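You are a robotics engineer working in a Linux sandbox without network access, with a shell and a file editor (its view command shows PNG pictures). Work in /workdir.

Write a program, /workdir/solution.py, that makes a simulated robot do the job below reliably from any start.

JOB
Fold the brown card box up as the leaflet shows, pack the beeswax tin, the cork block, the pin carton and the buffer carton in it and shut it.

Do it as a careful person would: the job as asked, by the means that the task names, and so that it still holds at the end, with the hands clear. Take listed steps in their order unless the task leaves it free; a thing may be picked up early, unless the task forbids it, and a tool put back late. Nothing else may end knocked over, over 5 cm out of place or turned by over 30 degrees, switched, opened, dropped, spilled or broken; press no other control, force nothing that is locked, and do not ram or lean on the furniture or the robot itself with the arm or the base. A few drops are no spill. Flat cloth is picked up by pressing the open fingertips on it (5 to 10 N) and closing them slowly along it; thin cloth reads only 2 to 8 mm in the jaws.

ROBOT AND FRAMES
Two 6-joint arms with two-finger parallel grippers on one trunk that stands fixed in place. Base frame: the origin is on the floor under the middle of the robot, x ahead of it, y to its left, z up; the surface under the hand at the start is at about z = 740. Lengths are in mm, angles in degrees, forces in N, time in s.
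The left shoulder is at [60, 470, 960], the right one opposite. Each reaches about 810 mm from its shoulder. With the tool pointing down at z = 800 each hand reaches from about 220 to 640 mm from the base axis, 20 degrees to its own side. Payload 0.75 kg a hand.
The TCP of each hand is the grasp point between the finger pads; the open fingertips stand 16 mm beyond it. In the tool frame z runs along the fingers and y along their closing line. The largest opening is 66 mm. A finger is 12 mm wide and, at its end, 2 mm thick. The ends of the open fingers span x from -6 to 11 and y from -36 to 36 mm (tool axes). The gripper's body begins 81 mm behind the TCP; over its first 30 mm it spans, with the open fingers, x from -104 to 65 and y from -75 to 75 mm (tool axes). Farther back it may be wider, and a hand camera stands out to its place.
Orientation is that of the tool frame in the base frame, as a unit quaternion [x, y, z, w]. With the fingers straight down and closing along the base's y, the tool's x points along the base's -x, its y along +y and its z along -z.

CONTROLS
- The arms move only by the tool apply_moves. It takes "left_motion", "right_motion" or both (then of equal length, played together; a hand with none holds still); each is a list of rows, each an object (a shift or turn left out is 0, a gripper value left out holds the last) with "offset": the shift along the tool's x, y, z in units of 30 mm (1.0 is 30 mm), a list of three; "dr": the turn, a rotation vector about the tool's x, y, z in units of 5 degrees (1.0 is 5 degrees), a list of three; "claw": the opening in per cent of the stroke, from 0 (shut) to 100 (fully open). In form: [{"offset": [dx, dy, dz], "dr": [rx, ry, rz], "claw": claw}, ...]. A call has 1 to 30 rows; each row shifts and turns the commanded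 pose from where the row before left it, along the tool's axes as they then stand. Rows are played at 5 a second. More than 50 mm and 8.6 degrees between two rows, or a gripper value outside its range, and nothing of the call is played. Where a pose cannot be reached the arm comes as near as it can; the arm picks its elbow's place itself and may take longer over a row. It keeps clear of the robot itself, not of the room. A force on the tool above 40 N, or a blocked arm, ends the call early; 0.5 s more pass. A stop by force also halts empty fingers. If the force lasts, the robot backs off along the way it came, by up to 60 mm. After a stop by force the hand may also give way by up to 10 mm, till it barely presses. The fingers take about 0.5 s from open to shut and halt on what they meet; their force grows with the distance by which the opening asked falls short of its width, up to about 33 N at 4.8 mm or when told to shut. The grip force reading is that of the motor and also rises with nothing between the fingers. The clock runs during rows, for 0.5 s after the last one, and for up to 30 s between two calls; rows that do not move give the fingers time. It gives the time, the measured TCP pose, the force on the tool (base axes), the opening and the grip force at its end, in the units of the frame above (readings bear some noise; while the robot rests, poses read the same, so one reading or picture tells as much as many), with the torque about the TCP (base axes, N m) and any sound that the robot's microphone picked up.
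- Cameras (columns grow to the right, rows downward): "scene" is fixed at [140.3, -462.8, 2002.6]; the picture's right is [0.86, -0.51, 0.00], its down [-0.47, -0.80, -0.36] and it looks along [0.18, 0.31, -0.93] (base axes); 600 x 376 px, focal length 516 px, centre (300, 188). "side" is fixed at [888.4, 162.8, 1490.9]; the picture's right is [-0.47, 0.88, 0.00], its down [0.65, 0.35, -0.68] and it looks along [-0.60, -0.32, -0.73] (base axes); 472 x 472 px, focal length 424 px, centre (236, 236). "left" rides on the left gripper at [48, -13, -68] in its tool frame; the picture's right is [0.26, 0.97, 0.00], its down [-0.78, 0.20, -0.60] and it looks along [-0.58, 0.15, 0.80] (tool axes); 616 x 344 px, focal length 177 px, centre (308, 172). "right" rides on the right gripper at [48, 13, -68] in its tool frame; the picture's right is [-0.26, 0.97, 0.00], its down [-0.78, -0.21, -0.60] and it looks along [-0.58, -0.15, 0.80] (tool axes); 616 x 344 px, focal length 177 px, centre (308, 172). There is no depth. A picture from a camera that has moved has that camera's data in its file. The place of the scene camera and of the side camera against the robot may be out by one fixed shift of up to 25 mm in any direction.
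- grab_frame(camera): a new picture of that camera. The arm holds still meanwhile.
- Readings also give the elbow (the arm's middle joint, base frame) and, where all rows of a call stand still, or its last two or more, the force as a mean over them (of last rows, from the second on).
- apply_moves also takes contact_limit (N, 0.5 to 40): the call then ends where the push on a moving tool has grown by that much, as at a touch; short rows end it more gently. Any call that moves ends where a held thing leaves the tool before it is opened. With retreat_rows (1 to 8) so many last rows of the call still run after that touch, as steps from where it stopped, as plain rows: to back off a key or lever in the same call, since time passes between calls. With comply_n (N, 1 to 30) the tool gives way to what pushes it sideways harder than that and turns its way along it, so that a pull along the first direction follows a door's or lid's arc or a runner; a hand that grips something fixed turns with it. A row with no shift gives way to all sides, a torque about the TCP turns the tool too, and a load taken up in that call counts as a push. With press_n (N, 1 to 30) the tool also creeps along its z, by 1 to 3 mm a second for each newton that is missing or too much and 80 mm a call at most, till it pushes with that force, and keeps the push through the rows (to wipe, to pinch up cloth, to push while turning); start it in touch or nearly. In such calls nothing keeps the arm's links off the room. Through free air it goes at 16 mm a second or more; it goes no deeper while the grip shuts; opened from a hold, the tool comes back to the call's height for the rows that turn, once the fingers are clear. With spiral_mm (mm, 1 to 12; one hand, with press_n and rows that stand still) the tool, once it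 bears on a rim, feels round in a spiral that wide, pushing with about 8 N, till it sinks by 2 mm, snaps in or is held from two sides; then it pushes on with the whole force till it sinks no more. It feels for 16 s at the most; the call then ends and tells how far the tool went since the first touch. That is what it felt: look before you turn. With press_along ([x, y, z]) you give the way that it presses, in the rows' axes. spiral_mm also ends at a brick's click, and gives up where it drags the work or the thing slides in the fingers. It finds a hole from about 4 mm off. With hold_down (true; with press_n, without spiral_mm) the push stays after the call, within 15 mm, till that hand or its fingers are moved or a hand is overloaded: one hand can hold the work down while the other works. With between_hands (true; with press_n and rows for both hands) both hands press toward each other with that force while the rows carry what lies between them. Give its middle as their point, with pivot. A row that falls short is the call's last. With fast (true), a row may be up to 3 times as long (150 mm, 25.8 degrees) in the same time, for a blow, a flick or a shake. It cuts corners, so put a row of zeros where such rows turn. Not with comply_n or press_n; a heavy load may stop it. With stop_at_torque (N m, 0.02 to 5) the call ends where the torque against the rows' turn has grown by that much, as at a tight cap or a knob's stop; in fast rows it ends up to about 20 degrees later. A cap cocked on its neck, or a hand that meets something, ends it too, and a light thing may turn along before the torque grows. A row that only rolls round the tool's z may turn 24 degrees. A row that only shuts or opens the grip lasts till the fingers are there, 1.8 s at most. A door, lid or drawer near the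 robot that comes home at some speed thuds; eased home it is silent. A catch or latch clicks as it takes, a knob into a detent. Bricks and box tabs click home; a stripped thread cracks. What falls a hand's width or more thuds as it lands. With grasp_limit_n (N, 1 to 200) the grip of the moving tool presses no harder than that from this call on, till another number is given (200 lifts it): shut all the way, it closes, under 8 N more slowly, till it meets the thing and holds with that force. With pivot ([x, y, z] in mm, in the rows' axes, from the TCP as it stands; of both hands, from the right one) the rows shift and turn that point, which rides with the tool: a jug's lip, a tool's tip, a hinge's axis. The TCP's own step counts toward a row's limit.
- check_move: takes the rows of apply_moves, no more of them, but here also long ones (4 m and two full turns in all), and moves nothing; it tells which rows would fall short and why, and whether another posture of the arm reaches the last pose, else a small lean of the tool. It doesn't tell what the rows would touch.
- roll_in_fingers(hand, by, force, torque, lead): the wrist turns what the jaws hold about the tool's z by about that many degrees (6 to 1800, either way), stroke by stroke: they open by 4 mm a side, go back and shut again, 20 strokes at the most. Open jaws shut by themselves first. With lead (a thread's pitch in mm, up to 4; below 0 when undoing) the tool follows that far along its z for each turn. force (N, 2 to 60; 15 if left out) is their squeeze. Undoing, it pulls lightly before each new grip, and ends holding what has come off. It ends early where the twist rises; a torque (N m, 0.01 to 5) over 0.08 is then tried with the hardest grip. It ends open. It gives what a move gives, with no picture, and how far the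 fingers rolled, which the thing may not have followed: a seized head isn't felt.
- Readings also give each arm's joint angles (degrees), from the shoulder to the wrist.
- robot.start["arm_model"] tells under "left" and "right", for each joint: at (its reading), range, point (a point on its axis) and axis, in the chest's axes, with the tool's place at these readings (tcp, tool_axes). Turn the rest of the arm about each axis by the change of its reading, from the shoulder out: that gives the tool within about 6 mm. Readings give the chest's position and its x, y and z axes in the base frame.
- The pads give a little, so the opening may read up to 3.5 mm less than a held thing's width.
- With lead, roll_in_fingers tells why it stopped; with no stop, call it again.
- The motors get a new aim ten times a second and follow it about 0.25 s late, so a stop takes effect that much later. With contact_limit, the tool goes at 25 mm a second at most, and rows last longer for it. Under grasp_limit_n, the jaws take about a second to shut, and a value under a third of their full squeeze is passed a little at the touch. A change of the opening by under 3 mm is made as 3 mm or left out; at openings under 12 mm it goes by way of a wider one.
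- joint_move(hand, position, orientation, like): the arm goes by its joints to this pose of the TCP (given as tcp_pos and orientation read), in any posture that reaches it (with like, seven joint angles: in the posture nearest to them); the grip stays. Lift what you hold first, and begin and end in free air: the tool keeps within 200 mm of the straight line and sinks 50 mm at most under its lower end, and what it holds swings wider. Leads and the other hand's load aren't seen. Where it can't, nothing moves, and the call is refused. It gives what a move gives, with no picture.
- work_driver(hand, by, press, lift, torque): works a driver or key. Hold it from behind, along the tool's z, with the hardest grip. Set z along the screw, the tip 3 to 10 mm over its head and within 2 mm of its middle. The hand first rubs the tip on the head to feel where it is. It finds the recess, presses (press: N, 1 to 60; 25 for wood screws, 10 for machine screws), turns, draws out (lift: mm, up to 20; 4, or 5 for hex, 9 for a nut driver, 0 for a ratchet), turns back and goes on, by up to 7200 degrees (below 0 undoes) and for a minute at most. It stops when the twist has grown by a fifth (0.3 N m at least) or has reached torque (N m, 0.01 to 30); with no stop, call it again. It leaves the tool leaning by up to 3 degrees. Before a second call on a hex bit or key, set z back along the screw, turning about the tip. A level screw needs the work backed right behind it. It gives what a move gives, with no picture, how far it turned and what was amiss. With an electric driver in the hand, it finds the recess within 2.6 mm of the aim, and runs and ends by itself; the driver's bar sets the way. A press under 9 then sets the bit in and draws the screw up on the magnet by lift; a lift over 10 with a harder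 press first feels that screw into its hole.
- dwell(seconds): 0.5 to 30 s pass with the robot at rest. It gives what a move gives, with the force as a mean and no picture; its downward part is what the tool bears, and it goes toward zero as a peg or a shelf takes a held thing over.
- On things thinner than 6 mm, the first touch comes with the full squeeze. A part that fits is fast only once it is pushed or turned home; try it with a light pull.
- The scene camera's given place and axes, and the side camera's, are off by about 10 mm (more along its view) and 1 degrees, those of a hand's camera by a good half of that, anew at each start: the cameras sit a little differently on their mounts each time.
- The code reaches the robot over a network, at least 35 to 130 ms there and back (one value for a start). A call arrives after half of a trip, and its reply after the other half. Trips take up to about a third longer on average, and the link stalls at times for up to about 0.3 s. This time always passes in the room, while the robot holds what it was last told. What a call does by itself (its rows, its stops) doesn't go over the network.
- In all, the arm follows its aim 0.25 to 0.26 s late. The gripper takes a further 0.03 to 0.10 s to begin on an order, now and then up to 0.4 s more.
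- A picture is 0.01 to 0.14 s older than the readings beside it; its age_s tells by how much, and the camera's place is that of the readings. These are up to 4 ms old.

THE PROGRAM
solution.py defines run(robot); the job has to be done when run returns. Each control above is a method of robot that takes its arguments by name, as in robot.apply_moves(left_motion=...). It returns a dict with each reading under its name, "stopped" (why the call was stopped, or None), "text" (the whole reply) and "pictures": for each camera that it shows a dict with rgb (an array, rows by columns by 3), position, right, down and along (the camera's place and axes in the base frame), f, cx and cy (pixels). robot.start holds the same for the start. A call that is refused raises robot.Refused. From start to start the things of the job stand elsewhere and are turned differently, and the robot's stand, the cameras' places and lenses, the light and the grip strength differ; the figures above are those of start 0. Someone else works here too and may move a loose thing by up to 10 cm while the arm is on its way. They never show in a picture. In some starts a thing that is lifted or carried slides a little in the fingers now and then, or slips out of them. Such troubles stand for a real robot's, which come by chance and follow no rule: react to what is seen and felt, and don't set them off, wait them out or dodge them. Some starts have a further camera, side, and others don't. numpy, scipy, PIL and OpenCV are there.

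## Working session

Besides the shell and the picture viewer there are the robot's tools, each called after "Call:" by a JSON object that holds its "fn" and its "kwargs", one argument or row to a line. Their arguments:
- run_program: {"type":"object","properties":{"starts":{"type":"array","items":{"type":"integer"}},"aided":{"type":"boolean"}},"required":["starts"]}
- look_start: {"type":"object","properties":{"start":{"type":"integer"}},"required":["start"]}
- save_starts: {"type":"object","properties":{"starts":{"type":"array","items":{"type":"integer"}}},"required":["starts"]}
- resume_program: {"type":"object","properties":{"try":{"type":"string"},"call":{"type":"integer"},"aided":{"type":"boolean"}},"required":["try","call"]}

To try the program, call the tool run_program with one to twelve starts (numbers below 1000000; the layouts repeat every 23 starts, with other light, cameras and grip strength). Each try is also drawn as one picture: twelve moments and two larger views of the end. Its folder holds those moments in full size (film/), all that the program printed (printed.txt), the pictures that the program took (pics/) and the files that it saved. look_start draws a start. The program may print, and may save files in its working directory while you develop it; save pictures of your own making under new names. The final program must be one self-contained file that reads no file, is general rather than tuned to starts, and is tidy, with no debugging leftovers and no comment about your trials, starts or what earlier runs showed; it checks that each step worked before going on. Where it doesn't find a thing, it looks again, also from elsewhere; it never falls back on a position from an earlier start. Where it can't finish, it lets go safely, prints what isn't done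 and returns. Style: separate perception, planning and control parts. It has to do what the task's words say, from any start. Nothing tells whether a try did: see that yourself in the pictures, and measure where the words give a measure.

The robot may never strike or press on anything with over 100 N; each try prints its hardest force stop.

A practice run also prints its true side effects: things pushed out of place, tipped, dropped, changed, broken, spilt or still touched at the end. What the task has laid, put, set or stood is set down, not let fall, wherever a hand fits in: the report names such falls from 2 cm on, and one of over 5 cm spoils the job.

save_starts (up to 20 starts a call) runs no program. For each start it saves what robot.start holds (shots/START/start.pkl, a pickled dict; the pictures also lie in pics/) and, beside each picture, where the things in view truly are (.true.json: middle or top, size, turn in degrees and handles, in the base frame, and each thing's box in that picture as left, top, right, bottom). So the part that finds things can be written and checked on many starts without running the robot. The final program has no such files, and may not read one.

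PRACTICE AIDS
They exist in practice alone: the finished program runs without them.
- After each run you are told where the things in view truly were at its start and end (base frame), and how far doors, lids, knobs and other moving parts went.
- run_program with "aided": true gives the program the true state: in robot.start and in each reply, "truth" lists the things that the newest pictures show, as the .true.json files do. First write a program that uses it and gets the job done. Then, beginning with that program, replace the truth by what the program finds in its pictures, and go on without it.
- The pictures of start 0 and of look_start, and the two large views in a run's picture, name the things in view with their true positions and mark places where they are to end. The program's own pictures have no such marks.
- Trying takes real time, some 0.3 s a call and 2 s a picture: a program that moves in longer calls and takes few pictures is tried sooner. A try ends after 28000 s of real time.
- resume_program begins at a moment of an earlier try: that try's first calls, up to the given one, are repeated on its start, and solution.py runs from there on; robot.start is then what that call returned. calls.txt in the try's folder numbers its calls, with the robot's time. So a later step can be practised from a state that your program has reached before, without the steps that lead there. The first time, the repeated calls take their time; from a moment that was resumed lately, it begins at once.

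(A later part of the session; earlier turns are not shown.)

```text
Done: roll the inner wall in
Done: fold the left back ear in
Done: fold the right back ear in
Done: fold the back wall up
Done: fold the left wing in
Done: fold the right wing in
Done: set the box on its base
Done: fold the flap
Done: pack the beeswax tin
Done: pack the cork block
Done: pack the pin carton
Done: pack the buffer carton
Done: shut the lid
The box is folded, packed and shut.

start 61: the program ran to its end; ended at 1194 s after 430 calls; force stops 0; side effects: none; picture: runs/099_start61/film.png
truly, at the start (base frame, mm): brown card box middle [314.0, -58.0, 741.0], turned -70.0 degrees; beeswax tin middle [442.0, 199.0, 758.0], turned -84.0 degrees; brown card box inside top [316.0, -58.0, 743.0], turned -70.0 degrees; cork block middle [359.0, 190.0, 758.0], turned -76.0 degrees; pin carton middle [425.0, -366.0, 758.0], turned -58.0 degrees; buffer carton middle [359.0, -416.0, 758.0], turned -47.0 degrees; brown card box left back ear middle [347.0, 90.0, 741.0], turned to 0.0 degrees (shut 90.0, open 0.0); brown card box left side middle [270.0, 62.0, 741.0], turned to 0.0 degrees (shut 90.0, open 0.0); brown card box left lid wing middle [427.0, 109.0, 741.0], turned to 0.0 degrees (shut 90.0, open 0.0); finish goods board middle [394.0, 194.0, 744.0], turned -84.0 degrees; brown card box back wall middle [392.0, -29.0, 741.0], turned to -0.0 degrees (shut 90.0, open 0.0); brown card box lid middle [465.0, -2.0, 741.0], turned to -0.0 degrees (shut 90.0, open 0.0); brown card box left front ear middle [190.0, 32.0, 741.0], turned to -0.0 degrees (shut 90.0, open 0.0); brown card box right front ear middle [279.0, -208.0, 741.0], turned to -0.0 degrees (shut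 90.0, open 0.0); brown card box front wall middle [236.0, -87.0, 741.0], turned to -0.0 degrees (shut 90.0, open 0.0); brown card box right side middle [359.0, -178.0, 741.0], turned to 0.0 degrees (shut 90.0, open 0.0)
truly, at the end (base frame, mm): brown card box middle [342.0, -101.0, 741.0], turned -85.0 degrees; beeswax tin middle [339.0, -33.0, 752.0], turned -135.0 degrees; brown card box inside top [343.0, -101.0, 743.0], turned -85.0 degrees; cork block middle [330.0, -97.0, 752.0], turned -86.0 degrees; pin carton middle [378.0, -108.0, 752.0], turned 94.0 degrees; buffer carton middle [336.0, -165.0, 752.0], turned 94.0 degrees; brown card box right lid wing middle [355.0, -199.0, 766.0], turned to 99.6 degrees (shut 90.0, open 0.0); brown card box right side middle [350.0, -207.0, 763.0], turned to 89.6 degrees (shut 90.0, open 0.0); brown card box left lid wing middle [339.0, 0.0, 766.0], turned to 96.0 degrees (shut 90.0, open 0.0); brown card box left side middle [333.0, 6.0, 763.0], turned to 89.6 degrees (shut 90.0, open 0.0); brown card box left back ear middle [393.0, -14.0, 763.0], turned to 89.3 degrees (shut 90.0, open 0.0); brown card box right back ear middle [407.0, -178.0, 763.0], turned to 89.3 degrees (shut 90.0, open 0.0); brown card box right front ear middle [290.0, -185.0, 763.0], turned to 89.5 degrees (shut 90.0, open 0.0); brown card box left front ear middle [277.0, -26.0, 763.0], turned to 89.5 degrees (shut 90.0, open 0.0); brown card box lid middle [349.0, -100.0, 782.0], turned to 95.2 degrees (shut 90.0, open 0.0); brown card box wall top middle [283.0, -105.0, 785.0], turned to 81.0 degrees (shut 90.0, open 0.0)
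truly, parts that move: brown card box left back ear turns from 90 (shut) to 0 (open) degrees: 0 at the start, -24.4 to 147.1 on the way, 89.3 at the end; brown card box left side turns from 90 (shut) to 0 (open) degrees: 0 at the start, 0 to 144.7 on the way, 89.6 at the end; brown card box left lid wing turns from 90 (shut) to 0 (open) degrees: 0 at the start, 0 to 160.9 on the way, 96 at the end; brown card box back wall turns from 90 (shut) to 0 (open) degrees: -0 at the start, -0.2 to 92 on the way, 87.3 at the end; brown card box lid turns from 90 (shut) to 0 (open) degrees: -0 at the start, -0.8 to 95.2 on the way, 95.2 at the end; brown card box left front ear turns from 90 (shut) to 0 (open) degrees: -0 at the start, -24.5 to 146.4 on the way, 89.5 at the end; brown card box right front ear turns from 90 (shut) to 0 (open) degrees: -0 at the start, -39.5 to 146.1 on the way, 89.5 at the end; brown card box front wall turns from 90 (shut) to 0 (open) degrees: -0 at the start, -0 to 90.7 on the way, 89.4 at the end
Done: find the blank
Done: calibrate
Done: fold the left side up
Done: fold the right side up
Done: fold the left front ear in
Done: fold the right front ear in
Done: fold the front wall up
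Done: bend the wall top
Done: roll the inner wall in
Done: fold the left back ear in
Done: fold the right back ear in
Done: fold the back wall up
Done: fold the left wing in
Done: fold the right wing in
Done: set the box on its base
Done: fold the flap
Done: pack the beeswax tin
Done: pack the cork block
Done: pack the pin carton
Done: pack the buffer carton
Done: shut the lid
The box is folded, packed and shut.

start 62: the program ran to its end; ended at 1208 s after 454 calls; force stops 0; side effects: none; picture: runs/099_start62/film.png
truly, at the start (base frame, mm): brown card box middle [361.0, -98.0, 741.0], turned -70.0 degrees; beeswax tin middle [403.0, 248.0, 758.0], turned 16.0 degrees; brown card box inside top [363.0, -97.0, 743.0], turned -70.0 degrees; cork block middle [426.0, 169.0, 758.0], turned 24.0 degrees; pin carton middle [374.0, -415.0, 758.0], turned 172.0 degrees; buffer carton middle [378.0, -332.0, 758.0], turned -177.0 degrees; spare goods board middle [376.0, -367.0, 744.0], turned 177.0 degrees; brown card box right front ear middle [326.0, -247.0, 741.0], turned to -0.0 degrees (shut 90.0, open 0.0); brown card box right side middle [406.0, -218.0, 741.0], turned to 0.0 degrees (shut 90.0, open 0.0); brown card box right back ear middle [483.0, -189.0, 741.0], turned to 0.0 degrees (shut 90.0, open 0.0); brown card box front wall middle [283.0, -127.0, 741.0], turned to -0.0 degrees (shut 90.0, open 0.0); brown card box wall top middle [260.0, -135.0, 741.0], turned to -0.0 degrees (shut 90.0, open 0.0); brown card box inner wall middle [237.0, -144.0, 741.0], turned to -0.0 degrees (shut 90.0, open 0.0); brown card box left side middle [317.0, 23.0, 741.0], turned to 0.0 degrees (shut 90.0, open 0.0); brown card box left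 front ear middle [237.0, -7.0, 741.0], turned to -0.0 degrees (shut 90.0, open 0.0); brown card box left back ear middle [394.0, 51.0, 741.0], turned to 0.0 degrees (shut 90.0, open 0.0)
truly, at the end (base frame, mm): brown card box middle [348.0, -62.0, 741.0], turned -89.0 degrees; beeswax tin middle [347.0, 5.0, 752.0], turned -70.0 degrees; brown card box inside top [350.0, -62.0, 743.0], turned -89.0 degrees; cork block middle [334.0, -58.0, 752.0], turned -92.0 degrees; pin carton middle [384.0, -71.0, 752.0], turned -89.0 degrees; buffer carton middle [336.0, -125.0, 752.0], turned -89.0 degrees; brown card box right lid wing middle [355.0, -161.0, 766.0], turned to 100.0 degrees (shut 90.0, open 0.0); brown card box right side middle [350.0, -169.0, 763.0], turned to 89.7 degrees (shut 90.0, open 0.0); brown card box left lid wing middle [351.0, 37.0, 766.0], turned to 99.2 degrees (shut 90.0, open 0.0); brown card box left side middle [346.0, 44.0, 763.0], turned to 89.7 degrees (shut 90.0, open 0.0); brown card box right back ear middle [408.0, -143.0, 763.0], turned to 89.3 degrees (shut 90.0, open 0.0); brown card box left back ear middle [405.0, 21.0, 763.0], turned to 89.5 degrees (shut 90.0, open 0.0); brown card box right front ear middle [291.0, -143.0, 763.0], turned to 89.5 degrees (shut 90.0, open 0.0); brown card box left front ear middle [288.0, 16.0, 763.0], turned to 89.5 degrees (shut 90.0, open 0.0); brown card box lid middle [355.0, -62.0, 782.0], turned to 95.4 degrees (shut 90.0, open 0.0); brown card box wall top middle [290.0, -63.0, 785.0], turned to 84.2 degrees (shut 90.0, open 0.0)
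truly, parts that move: brown card box right front ear turns from 90 (shut) to 0 (open) degrees: -0 at the start, -55.3 to 146 on the way, 89.5 at the end; brown card box right side turns from 90 (shut) to 0 (open) degrees: 0 at the start, 0 to 153.4 on the way, 89.7 at the end; brown card box right back ear turns from 90 (shut) to 0 (open) degrees: 0 at the start, -55.3 to 147.4 on the way, 89.3 at the end; brown card box front wall turns from 90 (shut) to 0 (open) degrees: -0 at the start, -0 to 90.7 on the way, 89.3 at the end; brown card box wall top turns from 90 (shut) to 0 (open) degrees: -0 at the start, -0 to 98.2 on the way, 84.2 at the end; brown card box inner wall turns from 90 (shut) to 0 (open) degrees: -0 at the start, -0 to 111.2 on the way, 94.8 at the end; brown card box left side turns from 90 (shut) to 0 (open) degrees: 0 at the start, 0 to 145.1 on the way, 89.7 at the end; brown card box left front ear turns from 90 (shut) to 0 (open) degrees: -0 at the start, -25.4 to 145.6 on the way, 89.5 at the end
Done: find the blank
Done: calibrate
Done: fold the left side up
Done: fold the right side up
Done: fold the left front ear in
Done: fold the right front ear in
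Done: fold the front wall up
Done: bend the wall top
Done: roll the inner wall in
Done: fold the left back ear in
Done: fold the right back ear in
Done: fold the back wall up
Done: fold the left wing in
Done: fold the right wing in
Done: set the box on its base
Done: fold the flap
Done: pack the beeswax tin
Done: pack the cork block
Done: pack the pin carton
Done: pack the buffer carton
Done: shut the lid
The box is folded, packed and shut.

start 63: the program ran to its end; ended at 1198 s after 428 calls; force stops 0; side effects: none; picture: runs/099_start63/film.png
truly, at the start (base frame, mm): brown card box middle [394.0, -70.0, 741.0], turned -71.0 degrees; beeswax tin middle [379.0, 270.0, 758.0], turned -130.0 degrees; brown card box inside top [396.0, -69.0, 743.0], turned -71.0 degrees; cork block middle [316.0, 324.0, 758.0], turned -122.0 degrees; pin carton middle [509.0, -264.0, 758.0], turned -19.0 degrees; buffer carton middle [489.0, -344.0, 758.0], turned -8.0 degrees; brown card box left side middle [352.0, 51.0, 741.0], turned to 0.0 degrees (shut 90.0, open 0.0); brown card box front wall middle [315.0, -97.0, 741.0], turned to -0.0 degrees (shut 90.0, open 0.0); brown card box wall top middle [292.0, -105.0, 741.0], turned to -0.0 degrees (shut 90.0, open 0.0); brown card box inner wall middle [269.0, -114.0, 741.0], turned to -0.0 degrees (shut 90.0, open 0.0); brown card box left back ear middle [430.0, 78.0, 741.0], turned to 0.0 degrees (shut 90.0, open 0.0); brown card box right front ear middle [356.0, -219.0, 741.0], turned to -0.0 degrees (shut 90.0, open 0.0); brown card box left front ear middle [271.0, 23.0, 741.0], turned to -0.0 degrees (shut 90.0, open 0.0); brown card box right side middle [437.0, -190.0, 741.0], turned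 to 0.0 degrees (shut 90.0, open 0.0); finish goods board middle [342.0, 301.0, 744.0], turned -130.0 degrees; brown card box left lid wing middle [510.0, 96.0, 741.0], turned to 0.0 degrees (shut 90.0, open 0.0)
truly, at the end (base frame, mm): brown card box middle [345.0, -32.0, 741.0], turned -88.0 degrees; beeswax tin middle [346.0, 32.0, 752.0], turned 143.0 degrees; brown card box inside top [347.0, -32.0, 743.0], turned -88.0 degrees; cork block middle [330.0, -25.0, 752.0], turned 88.0 degrees; pin carton middle [380.0, -38.0, 752.0], turned 92.0 degrees; buffer carton middle [337.0, -94.0, 752.0], turned 92.0 degrees; brown card box right lid wing middle [353.0, -131.0, 767.0], turned to 99.8 degrees (shut 90.0, open 0.0); brown card box right side middle [349.0, -139.0, 763.0], turned to 89.4 degrees (shut 90.0, open 0.0); brown card box left lid wing middle [346.0, 68.0, 767.0], turned to 99.5 degrees (shut 90.0, open 0.0); brown card box left side middle [341.0, 75.0, 763.0], turned to 89.4 degrees (shut 90.0, open 0.0); brown card box right back ear middle [406.0, -112.0, 763.0], turned to 89.3 degrees (shut 90.0, open 0.0); brown card box left back ear middle [400.0, 52.0, 763.0], turned to 89.3 degrees (shut 90.0, open 0.0); brown card box right front ear middle [289.0, -114.0, 763.0], turned to 89.5 degrees (shut 90.0, open 0.0); brown card box left front ear middle [284.0, 46.0, 763.0], turned to 89.5 degrees (shut 90.0, open 0.0); brown card box lid middle [352.0, -32.0, 783.0], turned to 94.2 degrees (shut 90.0, open 0.0); brown card box wall top middle [286.0, -34.0, 785.0], turned to 83.4 degrees (shut 90.0, open 0.0)
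truly, parts that move: brown card box left side turns from 90 (shut) to 0 (open) degrees: 0 at the start, 0 to 145.5 on the way, 89.4 at the end; brown card box front wall turns from 90 (shut) to 0 (open) degrees: -0 at the start, -0 to 90.7 on the way, 89.3 at the end; brown card box wall top turns from 90 (shut) to 0 (open) degrees: -0 at the start, -0 to 98.2 on the way, 83.4 at the end; brown card box inner wall turns from 90 (shut) to 0 (open) degrees: -0 at the start, -0 to 112.3 on the way, 95.6 at the end; brown card box left back ear turns from 90 (shut) to 0 (open) degrees: 0 at the start, -26.5 to 145.5 on the way, 89.3 at the end; brown card box right front ear turns from 90 (shut) to 0 (open) degrees: -0 at the start, -46.4 to 146.1 on the way, 89.5 at the end; brown card box left front ear turns from 90 (shut) to 0 (open) degrees: -0 at the start, -26.5 to 146.2 on the way, 89.5 at the end; brown card box right side turns from 90 (shut) to 0 (open) degrees: 0 at the start, 0 to 150.9 on the way, 89.4 at the end
Done: find the blank
Done: calibrate
Done: fold the left side up
Done: fold the right side up
Done: fold the left front ear in
Done: fold the right front ear in
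Done: fold the front wall up
Done: bend the wall top
Done: roll the inner wall in
Done: fold the left back ear in
Done: fold the right back ear in
Done: fold the back wall up
Done: fold the left wing in
Done: fold the right wing in
Done: set the box on its base
Done: fold the flap
Done: pack the beeswax tin
Done: pack the cork block
Done: pack the pin carton
Done: pack the buffer carton
Done: shut the lid
The box is folded, packed and shut.

start 64: the program ran to its end; ended at 1183 s after 426 calls; force stops 0; side effects: none; picture: runs/099_start64/film.png
truly, at the start (base frame, mm): brown card box middle [319.0, -54.0, 741.0], turned -85.0 degrees; beeswax tin middle [325.0, 183.0, 758.0], turned 134.0 degrees; brown card box inside top [321.0, -54.0, 743.0], turned -85.0 degrees; cork block middle [385.0, 240.0, 758.0], turned 142.0 degrees; pin carton middle [312.0, -390.0, 758.0], turned 54.0 degrees; buffer carton middle [384.0, -433.0, 758.0], turned 65.0 degrees; brown card box left side middle [308.0, 74.0, 741.0], turned to 0.0 degrees (shut 90.0, open 0.0); brown card box left back ear middle [391.0, 80.0, 741.0], turned to 0.0 degrees (shut 90.0, open 0.0); brown card box left front ear middle [223.0, 67.0, 741.0], turned to -0.0 degrees (shut 90.0, open 0.0); brown card box back wall middle [402.0, -47.0, 741.0], turned to -0.0 degrees (shut 90.0, open 0.0); brown card box left lid wing middle [473.0, 77.0, 741.0], turned to 0.0 degrees (shut 90.0, open 0.0); finish goods board middle [360.0, 216.0, 744.0], turned 134.0 degrees; brown card box front wall middle [236.0, -61.0, 741.0], turned to -0.0 degrees (shut 90.0, open 0.0); brown card box lid middle [480.0, -41.0, 741.0], turned to -0.0 degrees (shut 90.0, open 0.0); brown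 card box wall top middle [211.0, -63.0, 741.0], turned to -0.0 degrees (shut 90.0, open 0.0); brown card box inner wall middle [187.0, -65.0, 741.0], turned to -0.0 degrees (shut 90.0, open 0.0)
truly, at the end (base frame, mm): brown card box middle [348.0, -49.0, 741.0], turned -89.0 degrees; beeswax tin middle [349.0, 17.0, 752.0], turned 61.0 degrees; brown card box inside top [350.0, -49.0, 743.0], turned -89.0 degrees; cork block middle [336.0, -45.0, 752.0], turned 91.0 degrees; pin carton middle [384.0, -57.0, 752.0], turned 91.0 degrees; buffer carton middle [336.0, -112.0, 752.0], turned 90.0 degrees; brown card box right lid wing middle [356.0, -149.0, 765.0], turned to 95.3 degrees (shut 90.0, open 0.0); brown card box right side middle [350.0, -155.0, 763.0], turned to 89.8 degrees (shut 90.0, open 0.0); brown card box left lid wing middle [352.0, 52.0, 765.0], turned to 94.4 degrees (shut 90.0, open 0.0); brown card box left side middle [346.0, 58.0, 763.0], turned to 89.8 degrees (shut 90.0, open 0.0); brown card box right back ear middle [408.0, -130.0, 763.0], turned to 89.3 degrees (shut 90.0, open 0.0); brown card box left back ear middle [405.0, 35.0, 763.0], turned to 89.3 degrees (shut 90.0, open 0.0); brown card box right front ear middle [291.0, -129.0, 763.0], turned to 89.5 degrees (shut 90.0, open 0.0); brown card box left front ear middle [288.0, 30.0, 763.0], turned to 89.5 degrees (shut 90.0, open 0.0); brown card box lid middle [355.0, -49.0, 781.0], turned to 96.0 degrees (shut 90.0, open 0.0); brown card box wall top middle [290.0, -50.0, 785.0], turned to 82.2 degrees (shut 90.0, open 0.0)
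truly, parts that move: brown card box left side turns from 90 (shut) to 0 (open) degrees: 0 at the start, 0 to 149.8 on the way, 89.8 at the end; brown card box left back ear turns from 90 (shut) to 0 (open) degrees: 0 at the start, -42.1 to 148.8 on the way, 89.3 at the end; brown card box left front ear turns from 90 (shut) to 0 (open) degrees: -0 at the start, -42.1 to 146.4 on the way, 89.5 at the end; brown card box back wall turns from 90 (shut) to 0 (open) degrees: -0 at the start, -25.3 to 90.6 on the way, 87.3 at the end; brown card box left lid wing turns from 90 (shut) to 0 (open) degrees: 0 at the start, -0.1 to 158.6 on the way, 94.4 at the end; brown card box front wall turns from 90 (shut) to 0 (open) degrees: -0 at the start, -0 to 90.7 on the way, 89.4 at the end; brown card box lid turns from 90 (shut) to 0 (open) degrees: -0 at the start, -0.7 to 96 on the way, 96 at the end; brown card box wall top turns from 90 (shut) to 0 (open) degrees: -0 at the start, -0 to 98.1 on the way, 82.2 at the end
Done: find the blank
Done: calibrate
Done: fold the left side up
Done: fold the right side up
Done: fold the left front ear in
Done: fold the right front ear in
Done: fold the front wall up
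Done: bend the wall top
Done: roll the inner wall in
Done: fold the left back ear in
Done: fold the right back ear in
Done: fold the back wall up
Done: fold the left wing in
Done: fold the right wing in
Done: set the box on its base
Done: fold the flap
Done: pack the beeswax tin
Done: pack the cork block
Done: pack the pin carton
Done: pack the buffer carton
Done: shut the lid
The box is folded, packed and shut.

start 65: the program ran to its end; ended at 1193 s after 437 calls; force stops 0; side effects: none; picture: runs/099_start65/film.png
truly, at the start (base frame, mm): brown card box middle [401.0, 5.0, 741.0], turned -92.0 degrees; beeswax tin middle [466.0, 331.0, 758.0], turned 50.0 degrees; brown card box inside top [403.0, 5.0, 743.0], turned -92.0 degrees; cork block middle [530.0, 278.0, 758.0], turned 58.0 degrees; pin carton middle [435.0, -262.0, 758.0], turned 54.0 degrees; buffer carton middle [506.0, -305.0, 758.0], turned 65.0 degrees; brown card box right side middle [397.0, -123.0, 741.0], turned to 0.0 degrees (shut 90.0, open 0.0); brown card box right front ear middle [311.0, -120.0, 741.0], turned to -0.0 degrees (shut 90.0, open 0.0); brown card box right back ear middle [479.0, -126.0, 741.0], turned to 0.0 degrees (shut 90.0, open 0.0); spare goods board middle [476.0, -287.0, 744.0], turned 59.0 degrees; brown card box right lid wing middle [561.0, -119.0, 741.0], turned to 0.0 degrees (shut 90.0, open 0.0); brown card box front wall middle [318.0, 8.0, 741.0], turned to -0.0 degrees (shut 90.0, open 0.0); brown card box left front ear middle [321.0, 136.0, 741.0], turned to -0.0 degrees (shut 90.0, open 0.0); brown card box wall top middle [293.0, 9.0, 741.0], turned to -0.0 degrees (shut 90.0, open 0.0); brown card box back wall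 middle [484.0, 2.0, 741.0], turned to -0.0 degrees (shut 90.0, open 0.0); brown card box inner wall middle [269.0, 10.0, 741.0], turned to -0.0 degrees (shut 90.0, open 0.0)
truly, at the end (base frame, mm): brown card box middle [357.0, -36.0, 741.0], turned -87.0 degrees; beeswax tin middle [357.0, 28.0, 752.0], turned -49.0 degrees; brown card box inside top [358.0, -36.0, 743.0], turned -87.0 degrees; cork block middle [342.0, -30.0, 752.0], turned -89.0 degrees; pin carton middle [391.0, -41.0, 752.0], turned 92.0 degrees; buffer carton middle [347.0, -98.0, 752.0], turned 93.0 degrees; brown card box right lid wing middle [366.0, -135.0, 767.0], turned to 97.8 degrees (shut 90.0, open 0.0); brown card box right side middle [361.0, -143.0, 763.0], turned to 89.5 degrees (shut 90.0, open 0.0); brown card box left lid wing middle [357.0, 64.0, 767.0], turned to 97.5 degrees (shut 90.0, open 0.0); brown card box left side middle [352.0, 71.0, 763.0], turned to 89.5 degrees (shut 90.0, open 0.0); brown card box right back ear middle [419.0, -115.0, 763.0], turned to 89.3 degrees (shut 90.0, open 0.0); brown card box left back ear middle [411.0, 49.0, 763.0], turned to 89.3 degrees (shut 90.0, open 0.0); brown card box right front ear middle [302.0, -118.0, 763.0], turned to 89.5 degrees (shut 90.0, open 0.0); brown card box left front ear middle [295.0, 41.0, 763.0], turned to 89.5 degrees (shut 90.0, open 0.0); brown card box lid middle [364.0, -36.0, 783.0], turned to 94.6 degrees (shut 90.0, open 0.0); brown card box wall top middle [298.0, -39.0, 785.0], turned to 83.9 degrees (shut 90.0, open 0.0)
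truly, parts that move: brown card box right side turns from 90 (shut) to 0 (open) degrees: 0 at the start, 0 to 147.7 on the way, 89.5 at the end; brown card box right front ear turns from 90 (shut) to 0 (open) degrees: -0 at the start, -34 to 145.7 on the way, 89.5 at the end; brown card box right back ear turns from 90 (shut) to 0 (open) degrees: 0 at the start, -33.9 to 147.7 on the way, 89.3 at the end; brown card box right lid wing turns from 90 (shut) to 0 (open) degrees: 0 at the start, 0 to 164.5 on the way, 97.8 at the end; brown card box front wall turns from 90 (shut) to 0 (open) degrees: -0 at the start, -0 to 90.7 on the way, 89.3 at the end; brown card box left front ear turns from 90 (shut) to 0 (open) degrees: -0 at the start, -41.9 to 146.4 on the way, 89.5 at the end; brown card box wall top turns from 90 (shut) to 0 (open) degrees: -0 at the start, -0 to 98.1 on the way, 83.9 at the end; brown card box back wall turns from 90 (shut) to 0 (open) degrees: -0 at the start, -0.2 to 91.9 on the way, 87.2 at the end
Done: find the blank
Done: calibrate
Done: fold the left side up
Done: fold the right side up
Done: fold the left front ear in
Done: fold the right front ear in
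Done: fold the front wall up
Done: bend the wall top
Done: roll the inner wall in
Done: fold the left back ear in
Done: fold the right back ear in
Done: fold the back wall up
Done: fold the left wing in
Done: fold the right wing in
Done: set the box on its base
Done: fold the flap
Done: pack the beeswax tin
Done: pack the cork block
Done: pack the pin carton
Done: pack the buffer carton
Done: shut the lid
The box is folded, packed and shut.
```

```bash
cd /workdir; cat chk.py; python3 chk.py 099; grep -c Interrupted runs/099_*/printed.txt; cat runs/099_start56/printed.txt | tail -5
```

```text
"""montage of the packed and the shut box of each try of a run"""
import sys,glob,cv2,numpy as np,re
ims=[]
for d in sorted(glob.glob('runs/%s_*'%sys.argv[1])):
    P=sorted(glob.glob(d+'/pics/*.png')); num=lambda p:int(p.split('/')[-1][:3]); cam=lambda p:p.split('_')[-1][:-4]
    # the last lone right-hand picture is the one after the last item was set down
    lone=[i for i,p in enumerate(P) if cam(p)=='right' and i and not (cam(P[i-1])=='left' and num(P[i-1])==num(p)-1)]
    row=[]
    for p in (P[lone[-1]+2],P[-1]):
        im=cv2.imread(p)[0:250,170:450]; cv2.putText(im,d[-2:]+' '+str(num(p)),(3,240),0,0.5,(255,255,255),1); row.append(im)
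    ims.append(np.vstack(row))
while len(ims)%5: ims.append(0*ims[0])
cv2.imwrite('v/a.png',np.vstack([np.hstack(ims[i:i+5]) for i in range(0,len(ims),5)]))
runs/099_start56/printed.txt:0
runs/099_start57/printed.txt:0
runs/099_start58/printed.txt:0
runs/099_start59/printed.txt:0
runs/099_start60/printed.txt:0
runs/099_start61/printed.txt:0
runs/099_start62/printed.txt:0
runs/099_start63/printed.txt:0
runs/099_start64/printed.txt:0
runs/099_start65/printed.txt:0
Done: pack the cork block
Done: pack the pin carton
Done: pack the buffer carton
Done: shut the lid
The box is folded, packed and shut.
```

View /workdir/v/a.png

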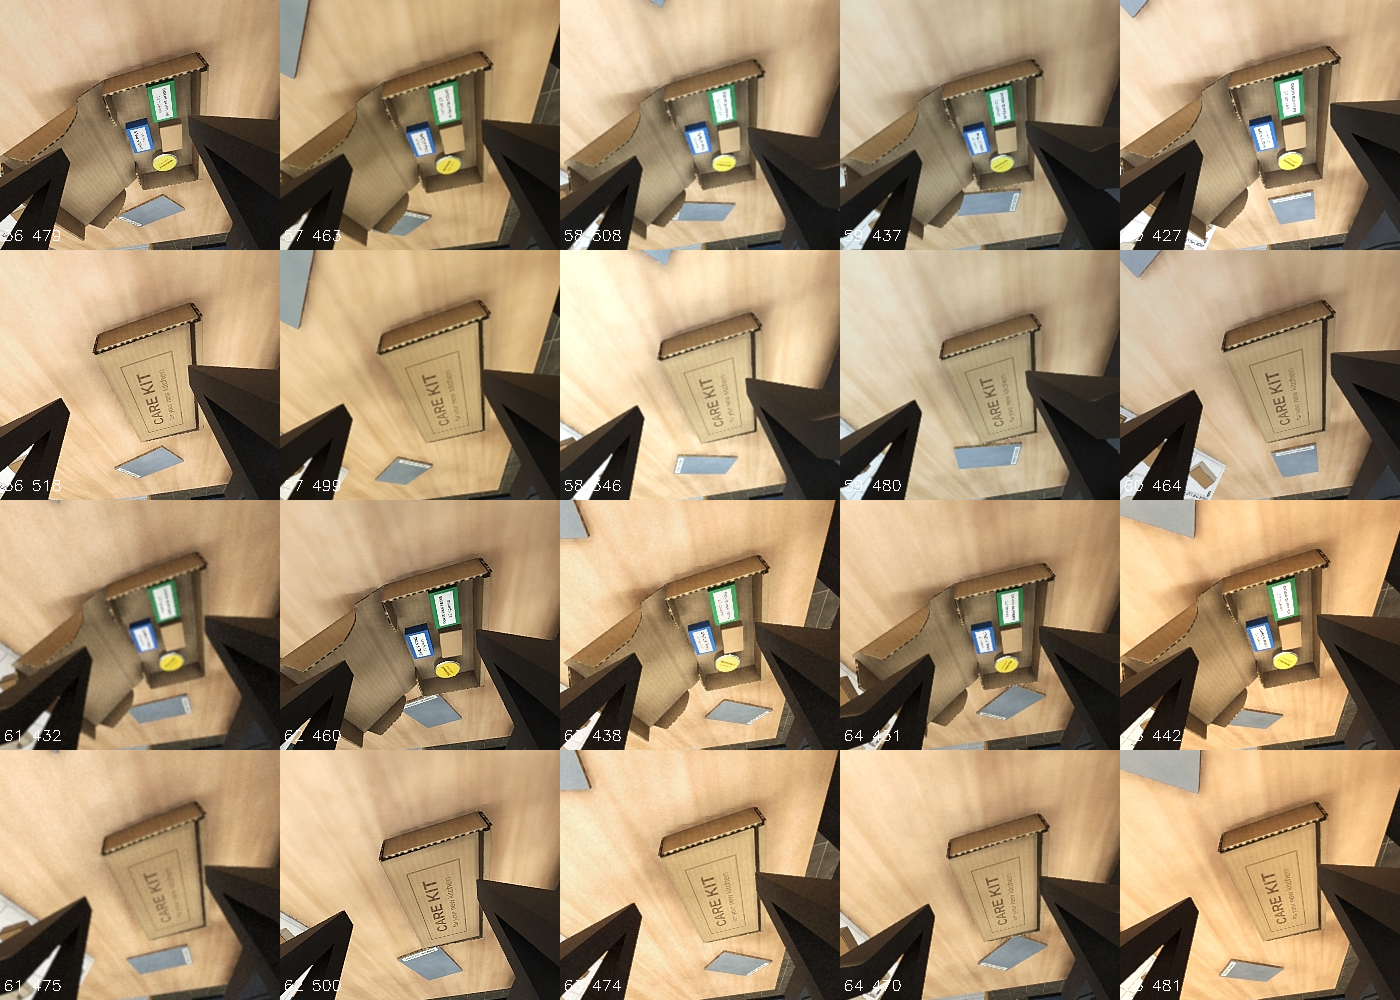

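Call:
{"fn": "run_program", "kwargs": {
  "starts": [66,67,68,2300,4601,9202,23003,46004,230005,460006,690008,920009]
}}

```text
start 66: the program ran to its end; ended at 1220 s after 450 calls; force stops 0; side effects: none; picture: runs/100_start66/film.png
truly, at the start (base frame, mm): brown card box middle [342.0, 4.0, 741.0], turned -64.0 degrees; beeswax tin middle [394.0, 274.0, 758.0], turned 144.0 degrees; brown card box inside top [343.0, 5.0, 743.0], turned -64.0 degrees; cork block middle [443.0, 341.0, 758.0], turned 152.0 degrees; pin carton middle [351.0, -255.0, 758.0], turned -44.0 degrees; buffer carton middle [299.0, -320.0, 758.0], turned -33.0 degrees; brown card box right front ear middle [321.0, -149.0, 741.0], turned to -0.0 degrees (shut 90.0, open 0.0); brown card box left back ear middle [360.0, 155.0, 741.0], turned to 0.0 degrees (shut 90.0, open 0.0); brown card box left side middle [285.0, 119.0, 741.0], turned to 0.0 degrees (shut 90.0, open 0.0); brown card box right side middle [398.0, -111.0, 741.0], turned to 0.0 degrees (shut 90.0, open 0.0); spare goods board middle [321.0, -293.0, 744.0], turned -39.0 degrees; brown card box wall top middle [244.0, -44.0, 741.0], turned to -0.0 degrees (shut 90.0, open 0.0); brown card box front wall middle [267.0, -33.0, 741.0], turned to -0.0 degrees (shut 90.0, open 0.0); brown card box inner wall middle [222.0, -54.0, 741.0], turned to -0.0 degrees (shut 90.0, open 0.0); brown card box left lid wing middle [437.0, 182.0, 741.0], turned to 0.0 degrees (shut 90.0, open 0.0); brown card box left front ear middle [209.0, 81.0, 741.0], turned to -0.0 degrees (shut 90.0, open 0.0)
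truly, at the end (base frame, mm): brown card box middle [346.0, -12.0, 741.0], turned -88.0 degrees; beeswax tin middle [344.0, 54.0, 752.0], turned 57.0 degrees; brown card box inside top [348.0, -11.0, 743.0], turned -88.0 degrees; cork block middle [330.0, -7.0, 752.0], turned 90.0 degrees; pin carton middle [380.0, -18.0, 752.0], turned 92.0 degrees; buffer carton middle [336.0, -75.0, 752.0], turned 92.0 degrees; brown card box right lid wing middle [355.0, -111.0, 766.0], turned to 98.3 degrees (shut 90.0, open 0.0); brown card box right side middle [350.0, -118.0, 763.0], turned to 89.7 degrees (shut 90.0, open 0.0); brown card box left lid wing middle [347.0, 89.0, 766.0], turned to 96.7 degrees (shut 90.0, open 0.0); brown card box left side middle [341.0, 95.0, 763.0], turned to 89.7 degrees (shut 90.0, open 0.0); brown card box right back ear middle [408.0, -91.0, 763.0], turned to 89.3 degrees (shut 90.0, open 0.0); brown card box left back ear middle [401.0, 73.0, 763.0], turned to 89.3 degrees (shut 90.0, open 0.0); brown card box right front ear middle [291.0, -93.0, 763.0], turned to 89.5 degrees (shut 90.0, open 0.0); brown card box left front ear middle [284.0, 65.0, 763.0], turned to 89.5 degrees (shut 90.0, open 0.0); brown card box lid middle [353.0, -11.0, 782.0], turned to 95.5 degrees (shut 90.0, open 0.0); brown card box wall top middle [287.0, -14.0, 785.0], turned to 85.7 degrees (shut 90.0, open 0.0)
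truly, parts that move: brown card box right front ear turns from 90 (shut) to 0 (open) degrees: -0 at the start, -33.2 to 145.7 on the way, 89.5 at the end; brown card box left back ear turns from 90 (shut) to 0 (open) degrees: 0 at the start, -47.5 to 146.5 on the way, 89.3 at the end; brown card box left side turns from 90 (shut) to 0 (open) degrees: 0 at the start, 0 to 151.2 on the way, 89.7 at the end; brown card box right side turns from 90 (shut) to 0 (open) degrees: 0 at the start, 0 to 147.6 on the way, 89.7 at the end; brown card box wall top turns from 90 (shut) to 0 (open) degrees: -0 at the start, -0 to 98.2 on the way, 85.7 at the end; brown card box front wall turns from 90 (shut) to 0 (open) degrees: -0 at the start, -0 to 90.7 on the way, 89.3 at the end; brown card box inner wall turns from 90 (shut) to 0 (open) degrees: -0 at the start, -0 to 111.4 on the way, 93.3 at the end; brown card box left lid wing turns from 90 (shut) to 0 (open) degrees: 0 at the start, 0 to 162.9 on the way, 96.7 at the end
Done: find the blank
Done: calibrate
Done: fold the left side up
Done: fold the right side up
Done: fold the left front ear in
Done: fold the right front ear in
Done: fold the front wall up
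Done: bend the wall top
Done: roll the inner wall in
Done: fold the left back ear in
Done: fold the right back ear in
Done: fold the back wall up
Done: fold the left wing in
Done: fold the right wing in
Done: set the box on its base
Done: fold the flap
Done: pack the beeswax tin
Done: pack the cork block
Done: pack the pin carton
Done: pack the buffer carton
Done: shut the lid
The box is folded, packed and shut.

start 67: the program ran to its end; ended at 1168 s after 428 calls; force stops 0; side effects: none; picture: runs/100_start67/film.png
truly, at the start (base frame, mm): brown card box middle [281.0, -66.0, 741.0], turned -70.0 degrees; beeswax tin middle [384.0, 229.0, 758.0], turned -87.0 degrees; brown card box inside top [283.0, -65.0, 743.0], turned -70.0 degrees; cork block middle [301.0, 225.0, 758.0], turned -79.0 degrees; pin carton middle [313.0, -396.0, 758.0], turned -172.0 degrees; buffer carton middle [295.0, -315.0, 758.0], turned -161.0 degrees; brown card box left back ear middle [316.0, 83.0, 741.0], turned to 0.0 degrees (shut 90.0, open 0.0); brown card box left lid wing middle [396.0, 101.0, 741.0], turned to 0.0 degrees (shut 90.0, open 0.0); brown card box back wall middle [360.0, -37.0, 741.0], turned to -0.0 degrees (shut 90.0, open 0.0); brown card box lid middle [433.0, -11.0, 741.0], turned to -0.0 degrees (shut 90.0, open 0.0); brown card box left side middle [238.0, 55.0, 741.0], turned to 0.0 degrees (shut 90.0, open 0.0); brown card box lid flap middle [502.0, 14.0, 741.0], turned to 0.0 degrees (shut 90.0, open 0.0); finish goods board middle [336.0, 227.0, 744.0], turned -87.0 degrees; brown card box left front ear middle [158.0, 26.0, 741.0], turned to -0.0 degrees (shut 90.0, open 0.0); brown card box right side middle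 [325.0, -186.0, 741.0], turned to 0.0 degrees (shut 90.0, open 0.0); brown card box front wall middle [203.0, -94.0, 741.0], turned to -0.0 degrees (shut 90.0, open 0.0)
truly, at the end (base frame, mm): brown card box middle [350.0, -68.0, 741.0], turned -86.0 degrees; beeswax tin middle [348.0, -5.0, 752.0], turned -167.0 degrees; brown card box inside top [351.0, -68.0, 743.0], turned -86.0 degrees; cork block middle [333.0, -63.0, 752.0], turned -87.0 degrees; pin carton middle [384.0, -73.0, 752.0], turned -84.0 degrees; buffer carton middle [342.0, -131.0, 752.0], turned -85.0 degrees; brown card box right lid wing middle [362.0, -167.0, 766.0], turned to 97.1 degrees (shut 90.0, open 0.0); brown card box right side middle [358.0, -174.0, 763.0], turned to 89.7 degrees (shut 90.0, open 0.0); brown card box left lid wing middle [347.0, 32.0, 766.0], turned to 96.8 degrees (shut 90.0, open 0.0); brown card box left side middle [342.0, 38.0, 763.0], turned to 89.7 degrees (shut 90.0, open 0.0); brown card box left back ear middle [402.0, 18.0, 763.0], turned to 89.3 degrees (shut 90.0, open 0.0); brown card box right back ear middle [414.0, -146.0, 763.0], turned to 89.3 degrees (shut 90.0, open 0.0); brown card box right front ear middle [297.0, -152.0, 763.0], turned to 89.5 degrees (shut 90.0, open 0.0); brown card box left front ear middle [286.0, 7.0, 763.0], turned to 89.5 degrees (shut 90.0, open 0.0); brown card box lid middle [357.0, -68.0, 782.0], turned to 95.4 degrees (shut 90.0, open 0.0); brown card box wall top middle [291.0, -72.0, 785.0], turned to 83.8 degrees (shut 90.0, open 0.0)
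truly, parts that move: brown card box left back ear turns from 90 (shut) to 0 (open) degrees: 0 at the start, -34.8 to 145.8 on the way, 89.3 at the end; brown card box left lid wing turns from 90 (shut) to 0 (open) degrees: 0 at the start, 0 to 162.5 on the way, 96.8 at the end; brown card box back wall turns from 90 (shut) to 0 (open) degrees: -0 at the start, -0.2 to 92 on the way, 87.3 at the end; brown card box lid turns from 90 (shut) to 0 (open) degrees: -0 at the start, -0.8 to 95.4 on the way, 95.4 at the end; brown card box left side turns from 90 (shut) to 0 (open) degrees: 0 at the start, 0 to 148 on the way, 89.7 at the end; brown card box lid flap turns from 90 (shut) to 0 (open) degrees: 0 at the start, 0 to 106.2 on the way, 84.1 at the end; brown card box left front ear turns from 90 (shut) to 0 (open) degrees: -0 at the start, -34.9 to 146.3 on the way, 89.5 at the end; brown card box right side turns from 90 (shut) to 0 (open) degrees: 0 at the start, 0 to 146.5 on the way, 89.7 at the end
Done: find the blank
Done: calibrate
Done: fold the left side up
Done: fold the right side up
Done: fold the left front ear in
Done: fold the right front ear in
Done: fold the front wall up
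Done: bend the wall top
Done: roll the inner wall in
Done: fold the left back ear in
Done: fold the right back ear in
Done: fold the back wall up
Done: fold the left wing in
Done: fold the right wing in
Done: set the box on its base
Done: fold the flap
Done: pack the beeswax tin
Done: pack the cork block
Done: pack the pin carton
Done: pack the buffer carton
Done: shut the lid
The box is folded, packed and shut.

start 68: the program ran to its end; ended at 94 s after 52 calls; force stops 0; side effects: none; picture: runs/100_start68/film.png
truly, at the start (base frame, mm): brown card box middle [354.0, 11.0, 741.0], turned -119.0 degrees; beeswax tin middle [325.0, 327.0, 758.0], turned 152.0 degrees; brown card box inside top [355.0, 10.0, 743.0], turned -119.0 degrees; cork block middle [364.0, 400.0, 758.0], turned 160.0 degrees; pin carton middle [386.0, -266.0, 758.0], turned -96.0 degrees; buffer carton middle [303.0, -265.0, 758.0], turned -85.0 degrees; brown card box left front ear middle [342.0, 164.0, 741.0], turned to -0.0 degrees (shut 90.0, open 0.0); brown card box left side middle [416.0, 123.0, 741.0], turned to 0.0 degrees (shut 90.0, open 0.0); brown card box left back ear middle [488.0, 82.0, 741.0], turned to 0.0 degrees (shut 90.0, open 0.0); brown card box front wall middle [281.0, 52.0, 741.0], turned to -0.0 degrees (shut 90.0, open 0.0); brown card box wall top middle [259.0, 64.0, 741.0], turned to -0.0 degrees (shut 90.0, open 0.0); brown card box inner wall middle [238.0, 76.0, 741.0], turned to -0.0 degrees (shut 90.0, open 0.0); finish goods board middle [347.0, 369.0, 744.0], turned 152.0 degrees; brown card box back wall middle [426.0, -30.0, 741.0], turned to -0.0 degrees (shut 90.0, open 0.0); brown card box left lid wing middle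 [554.0, 34.0, 741.0], turned to 0.0 degrees (shut 90.0, open 0.0); brown card box right side middle [291.0, -101.0, 741.0], turned to 0.0 degrees (shut 90.0, open 0.0)
truly, at the end (base frame, mm): brown card box middle [365.0, -23.0, 741.0], turned -108.0 degrees; beeswax tin middle [325.0, 327.0, 758.0], turned 152.0 degrees; brown card box inside top [366.0, -24.0, 743.0], turned -108.0 degrees; cork block middle [364.0, 400.0, 758.0], turned 160.0 degrees; pin carton middle [386.0, -266.0, 758.0], turned -96.0 degrees; buffer carton middle [303.0, -265.0, 758.0], turned -85.0 degrees; brown card box right side middle [326.0, -146.0, 742.0], turned to 0.1 degrees (shut 90.0, open 0.0); brown card box right back ear middle [405.0, -170.0, 742.0], turned to 0.0 degrees (shut 90.0, open 0.0); brown card box left front ear middle [322.0, 124.0, 742.0], turned to 0.0 degrees (shut 90.0, open 0.0); brown card box left side middle [403.0, 99.0, 742.0], turned to 0.0 degrees (shut 90.0, open 0.0); spare goods board middle [338.0, -265.0, 744.0], turned -91.0 degrees; brown card box right front ear middle [245.0, -120.0, 742.0], turned to 0.0 degrees (shut 90.0, open 0.0); brown card box right lid wing middle [486.0, -185.0, 742.0], turned to 0.0 degrees (shut 90.0, open 0.0); brown card box back wall middle [444.0, -48.0, 742.0], turned to 0.0 degrees (shut 90.0, open 0.0); brown card box left back ear middle [482.0, 74.0, 742.0], turned to 0.1 degrees (shut 90.0, open 0.0); brown card box front wall middle [285.0, 2.0, 742.0], turned to 0.0 degrees (shut 90.0, open 0.0)
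truly, parts that move: brown card box left front ear turns from 90 (shut) to 0 (open) degrees: -0 at the start, -0 to -0 on the way, 0 at the end; brown card box left side turns from 90 (shut) to 0 (open) degrees: 0 at the start, 0 to 0 on the way, 0 at the end; brown card box left back ear turns from 90 (shut) to 0 (open) degrees: 0 at the start, 0 to 0.1 on the way, 0.1 at the end; brown card box front wall turns from 90 (shut) to 0 (open) degrees: -0 at the start, -0 to -0 on the way, 0 at the end; brown card box wall top turns from 90 (shut) to 0 (open) degrees: -0 at the start, -0 to -0 on the way, -0 at the end; brown card box inner wall turns from 90 (shut) to 0 (open) degrees: -0 at the start, -0 to -0 on the way, -0 at the end; brown card box back wall turns from 90 (shut) to 0 (open) degrees: -0 at the start, -0 to -0 on the way, 0 at the end; brown card box left lid wing turns from 90 (shut) to 0 (open) degrees: 0 at the start, 0 to 0 on the way, 0 at the end
Done: find the blank
Stopped: the box does not slide to its site.
Not done: calibrate; fold the left side up; fold the right side up; fold the left front ear in; fold the right front ear in; fold the front wall up; bend the wall top; roll the inner wall in; fold the left back ear in; fold the right back ear in; fold the back wall up; fold the left wing in; fold the right wing in; set the box on its base; fold the flap; pack the beeswax tin; pack the cork block; pack the pin carton; pack the buffer carton; shut the lid

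start 2300: the program ran to its end; ended at 1192 s after 439 calls; force stops 0; side effects: none; picture: runs/100_start2300/film.png
truly, at the start (base frame, mm): brown card box middle [328.0, -99.0, 741.0], turned -83.0 degrees; beeswax tin middle [407.0, 185.0, 758.0], turned -88.0 degrees; brown card box inside top [329.0, -99.0, 743.0], turned -83.0 degrees; cork block middle [324.0, 183.0, 758.0], turned -80.0 degrees; pin carton middle [322.0, -381.0, 758.0], turned 95.0 degrees; buffer carton middle [404.0, -366.0, 758.0], turned 106.0 degrees; spare goods board middle [369.0, -373.0, 744.0], turned 100.0 degrees; brown card box right back ear middle [424.0, -216.0, 741.0], turned to 0.0 degrees (shut 90.0, open 0.0); brown card box right side middle [342.0, -226.0, 741.0], turned to 0.0 degrees (shut 90.0, open 0.0); brown card box right lid wing middle [504.0, -197.0, 741.0], turned to 0.0 degrees (shut 90.0, open 0.0); brown card box right front ear middle [257.0, -236.0, 741.0], turned to -0.0 degrees (shut 90.0, open 0.0); brown card box left side middle [313.0, 29.0, 741.0], turned to 0.0 degrees (shut 90.0, open 0.0); brown card box left front ear middle [228.0, 19.0, 741.0], turned to -0.0 degrees (shut 90.0, open 0.0); brown card box left back ear middle [395.0, 38.0, 741.0], turned to 0.0 degrees (shut 90.0, open 0.0); brown card box back wall middle [410.0, -89.0, 741.0], turned to -0.0 degrees (shut 90.0, open 0.0); brown card box front wall middle [245.0, -108.0, 741.0], turned to -0.0 degrees (shut 90.0, open 0.0)
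truly, at the end (base frame, mm): brown card box middle [346.0, -42.0, 741.0], turned -89.0 degrees; beeswax tin middle [348.0, 22.0, 752.0], turned -167.0 degrees; brown card box inside top [347.0, -42.0, 743.0], turned -89.0 degrees; cork block middle [330.0, -36.0, 752.0], turned -91.0 degrees; pin carton middle [380.0, -50.0, 752.0], turned 92.0 degrees; buffer carton middle [335.0, -103.0, 752.0], turned 91.0 degrees; brown card box right lid wing middle [353.0, -142.0, 766.0], turned to 98.5 degrees (shut 90.0, open 0.0); brown card box right side middle [348.0, -149.0, 763.0], turned to 89.7 degrees (shut 90.0, open 0.0); brown card box left lid wing middle [348.0, 57.0, 766.0], turned to 100.7 degrees (shut 90.0, open 0.0); brown card box left side middle [343.0, 65.0, 763.0], turned to 89.7 degrees (shut 90.0, open 0.0); brown card box right back ear middle [406.0, -123.0, 763.0], turned to 89.3 degrees (shut 90.0, open 0.0); brown card box left back ear middle [402.0, 42.0, 763.0], turned to 89.3 degrees (shut 90.0, open 0.0); brown card box right front ear middle [289.0, -123.0, 763.0], turned to 89.5 degrees (shut 90.0, open 0.0); brown card box left front ear middle [285.0, 36.0, 763.0], turned to 89.5 degrees (shut 90.0, open 0.0); finish goods board middle [359.0, 184.0, 744.0], turned -88.0 degrees; brown card box lid middle [353.0, -42.0, 782.0], turned to 95.3 degrees (shut 90.0, open 0.0)
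truly, parts that move: brown card box right back ear turns from 90 (shut) to 0 (open) degrees: 0 at the start, -38.2 to 147.1 on the way, 89.3 at the end; brown card box right side turns from 90 (shut) to 0 (open) degrees: 0 at the start, 0 to 148.8 on the way, 89.7 at the end; brown card box right lid wing turns from 90 (shut) to 0 (open) degrees: 0 at the start, 0 to 165.1 on the way, 98.5 at the end; brown card box right front ear turns from 90 (shut) to 0 (open) degrees: -0 at the start, -38.3 to 145.2 on the way, 89.5 at the end; brown card box left side turns from 90 (shut) to 0 (open) degrees: 0 at the start, 0 to 148.6 on the way, 89.7 at the end; brown card box left front ear turns from 90 (shut) to 0 (open) degrees: -0 at the start, -37.5 to 146 on the way, 89.5 at the end; brown card box left back ear turns from 90 (shut) to 0 (open) degrees: 0 at the start, -37.4 to 145.2 on the way, 89.3 at the end; brown card box back wall turns from 90 (shut) to 0 (open) degrees: -0 at the start, -0.2 to 91.8 on the way, 87.3 at the end
Done: find the blank
Done: calibrate
Done: fold the left side up
Done: fold the right side up
Done: fold the left front ear in
Done: fold the right front ear in
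Done: fold the front wall up
Done: bend the wall top
Done: roll the inner wall in
Done: fold the left back ear in
Done: fold the right back ear in
Done: fold the back wall up
Done: fold the left wing in
Done: fold the right wing in
Done: set the box on its base
Done: fold the flap
Done: pack the beeswax tin
Done: pack the cork block
Done: pack the pin carton
Done: pack the buffer carton
Done: shut the lid
The box is folded, packed and shut.

start 4601: the program ran to its end; ended at 899 s after 295 calls; force stops 0; side effects: none; picture: runs/100_start4601/film.png
truly, at the start (base frame, mm): brown card box middle [257.0, -84.0, 741.0], turned -115.0 degrees; beeswax tin middle [462.0, 240.0, 758.0], turned -47.0 degrees; brown card box inside top [259.0, -85.0, 743.0], turned -115.0 degrees; cork block middle [402.0, 183.0, 758.0], turned -39.0 degrees; pin carton middle [452.0, -425.0, 758.0], turned -134.0 degrees; buffer carton middle [388.0, -373.0, 758.0], turned -123.0 degrees; brown card box left side middle [311.0, 32.0, 741.0], turned to 0.0 degrees (shut 90.0, open 0.0); brown card box left front ear middle [233.0, 68.0, 741.0], turned to -0.0 degrees (shut 90.0, open 0.0); brown card box right lid wing middle [357.0, -260.0, 741.0], turned to 0.0 degrees (shut 90.0, open 0.0); brown card box left back ear middle [386.0, -2.0, 741.0], turned to 0.0 degrees (shut 90.0, open 0.0); brown card box front wall middle [182.0, -49.0, 741.0], turned to -0.0 degrees (shut 90.0, open 0.0); brown card box right back ear middle [279.0, -235.0, 741.0], turned to 0.0 degrees (shut 90.0, open 0.0); spare goods board middle [415.0, -395.0, 744.0], turned -129.0 degrees; brown card box wall top middle [159.0, -39.0, 741.0], turned to -0.0 degrees (shut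 90.0, open 0.0); brown card box lid middle [404.0, -152.0, 741.0], turned to -0.0 degrees (shut 90.0, open 0.0); brown card box inner wall middle [137.0, -29.0, 741.0], turned to -0.0 degrees (shut 90.0, open 0.0)
truly, at the end (base frame, mm): brown card box middle [285.0, -76.0, 741.0], turned -86.0 degrees; beeswax tin middle [462.0, 240.0, 758.0], turned -47.0 degrees; brown card box inside top [286.0, -76.0, 743.0], turned -86.0 degrees; cork block middle [402.0, 183.0, 758.0], turned -39.0 degrees; pin carton middle [452.0, -425.0, 758.0], turned -134.0 degrees; buffer carton middle [388.0, -373.0, 758.0], turned -123.0 degrees; brown card box left lid wing middle [401.0, 32.0, 825.0], turned to 96.9 degrees (shut 90.0, open 0.0); brown card box right lid wing middle [414.0, -167.0, 825.0], turned to 98.5 degrees (shut 90.0, open 0.0); brown card box lid flap middle [469.0, -64.0, 864.0], turned to 0.2 degrees (shut 90.0, open 0.0); brown card box lid middle [417.0, -67.0, 812.0], turned to -0.3 degrees (shut 90.0, open 0.0); brown card box right back ear middle [349.0, -154.0, 763.0], turned to 87.0 degrees (shut 90.0, open 0.0); brown card box left back ear middle [338.0, 10.0, 764.0], turned to 87.1 degrees (shut 90.0, open 0.0); brown card box right side middle [292.0, -183.0, 763.0], turned to 89.4 degrees (shut 90.0, open 0.0); brown card box left side middle [277.0, 31.0, 763.0], turned to 88.4 degrees (shut 90.0, open 0.0); brown card box back wall middle [361.0, -71.0, 757.0], turned to 45.0 degrees (shut 90.0, open 0.0); finish goods board middle [427.0, 207.0, 744.0], turned -47.0 degrees
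truly, parts that move: brown card box left side turns from 90 (shut) to 0 (open) degrees: 0 at the start, 0 to 151.9 on the way, 88.4 at the end; brown card box left front ear turns from 90 (shut) to 0 (open) degrees: -0 at the start, -50.2 to 146.8 on the way, 89.9 at the end; brown card box right lid wing turns from 90 (shut) to 0 (open) degrees: 0 at the start, 0 to 164.1 on the way, 98.5 at the end; brown card box left back ear turns from 90 (shut) to 0 (open) degrees: 0 at the start, -50.1 to 147.8 on the way, 87.1 at the end; brown card box front wall turns from 90 (shut) to 0 (open) degrees: -0 at the start, -0 to 90.7 on the way, 89.4 at the end; brown card box right back ear turns from 90 (shut) to 0 (open) degrees: 0 at the start, -44.2 to 147.5 on the way, 87 at the end; brown card box wall top turns from 90 (shut) to 0 (open) degrees: -0 at the start, -0 to 98.1 on the way, 80.2 at the end; brown card box lid turns from 90 (shut) to 0 (open) degrees: -0 at the start, -0.3 to 1.4 on the way, -0.3 at the end
Done: find the blank
Done: calibrate
Done: fold the left side up
Done: fold the right side up
Done: fold the left front ear in
Done: fold the right front ear in
Done: fold the front wall up
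Done: bend the wall top
Done: roll the inner wall in
Done: fold the left back ear in
Done: fold the right back ear in
Done: fold the back wall up
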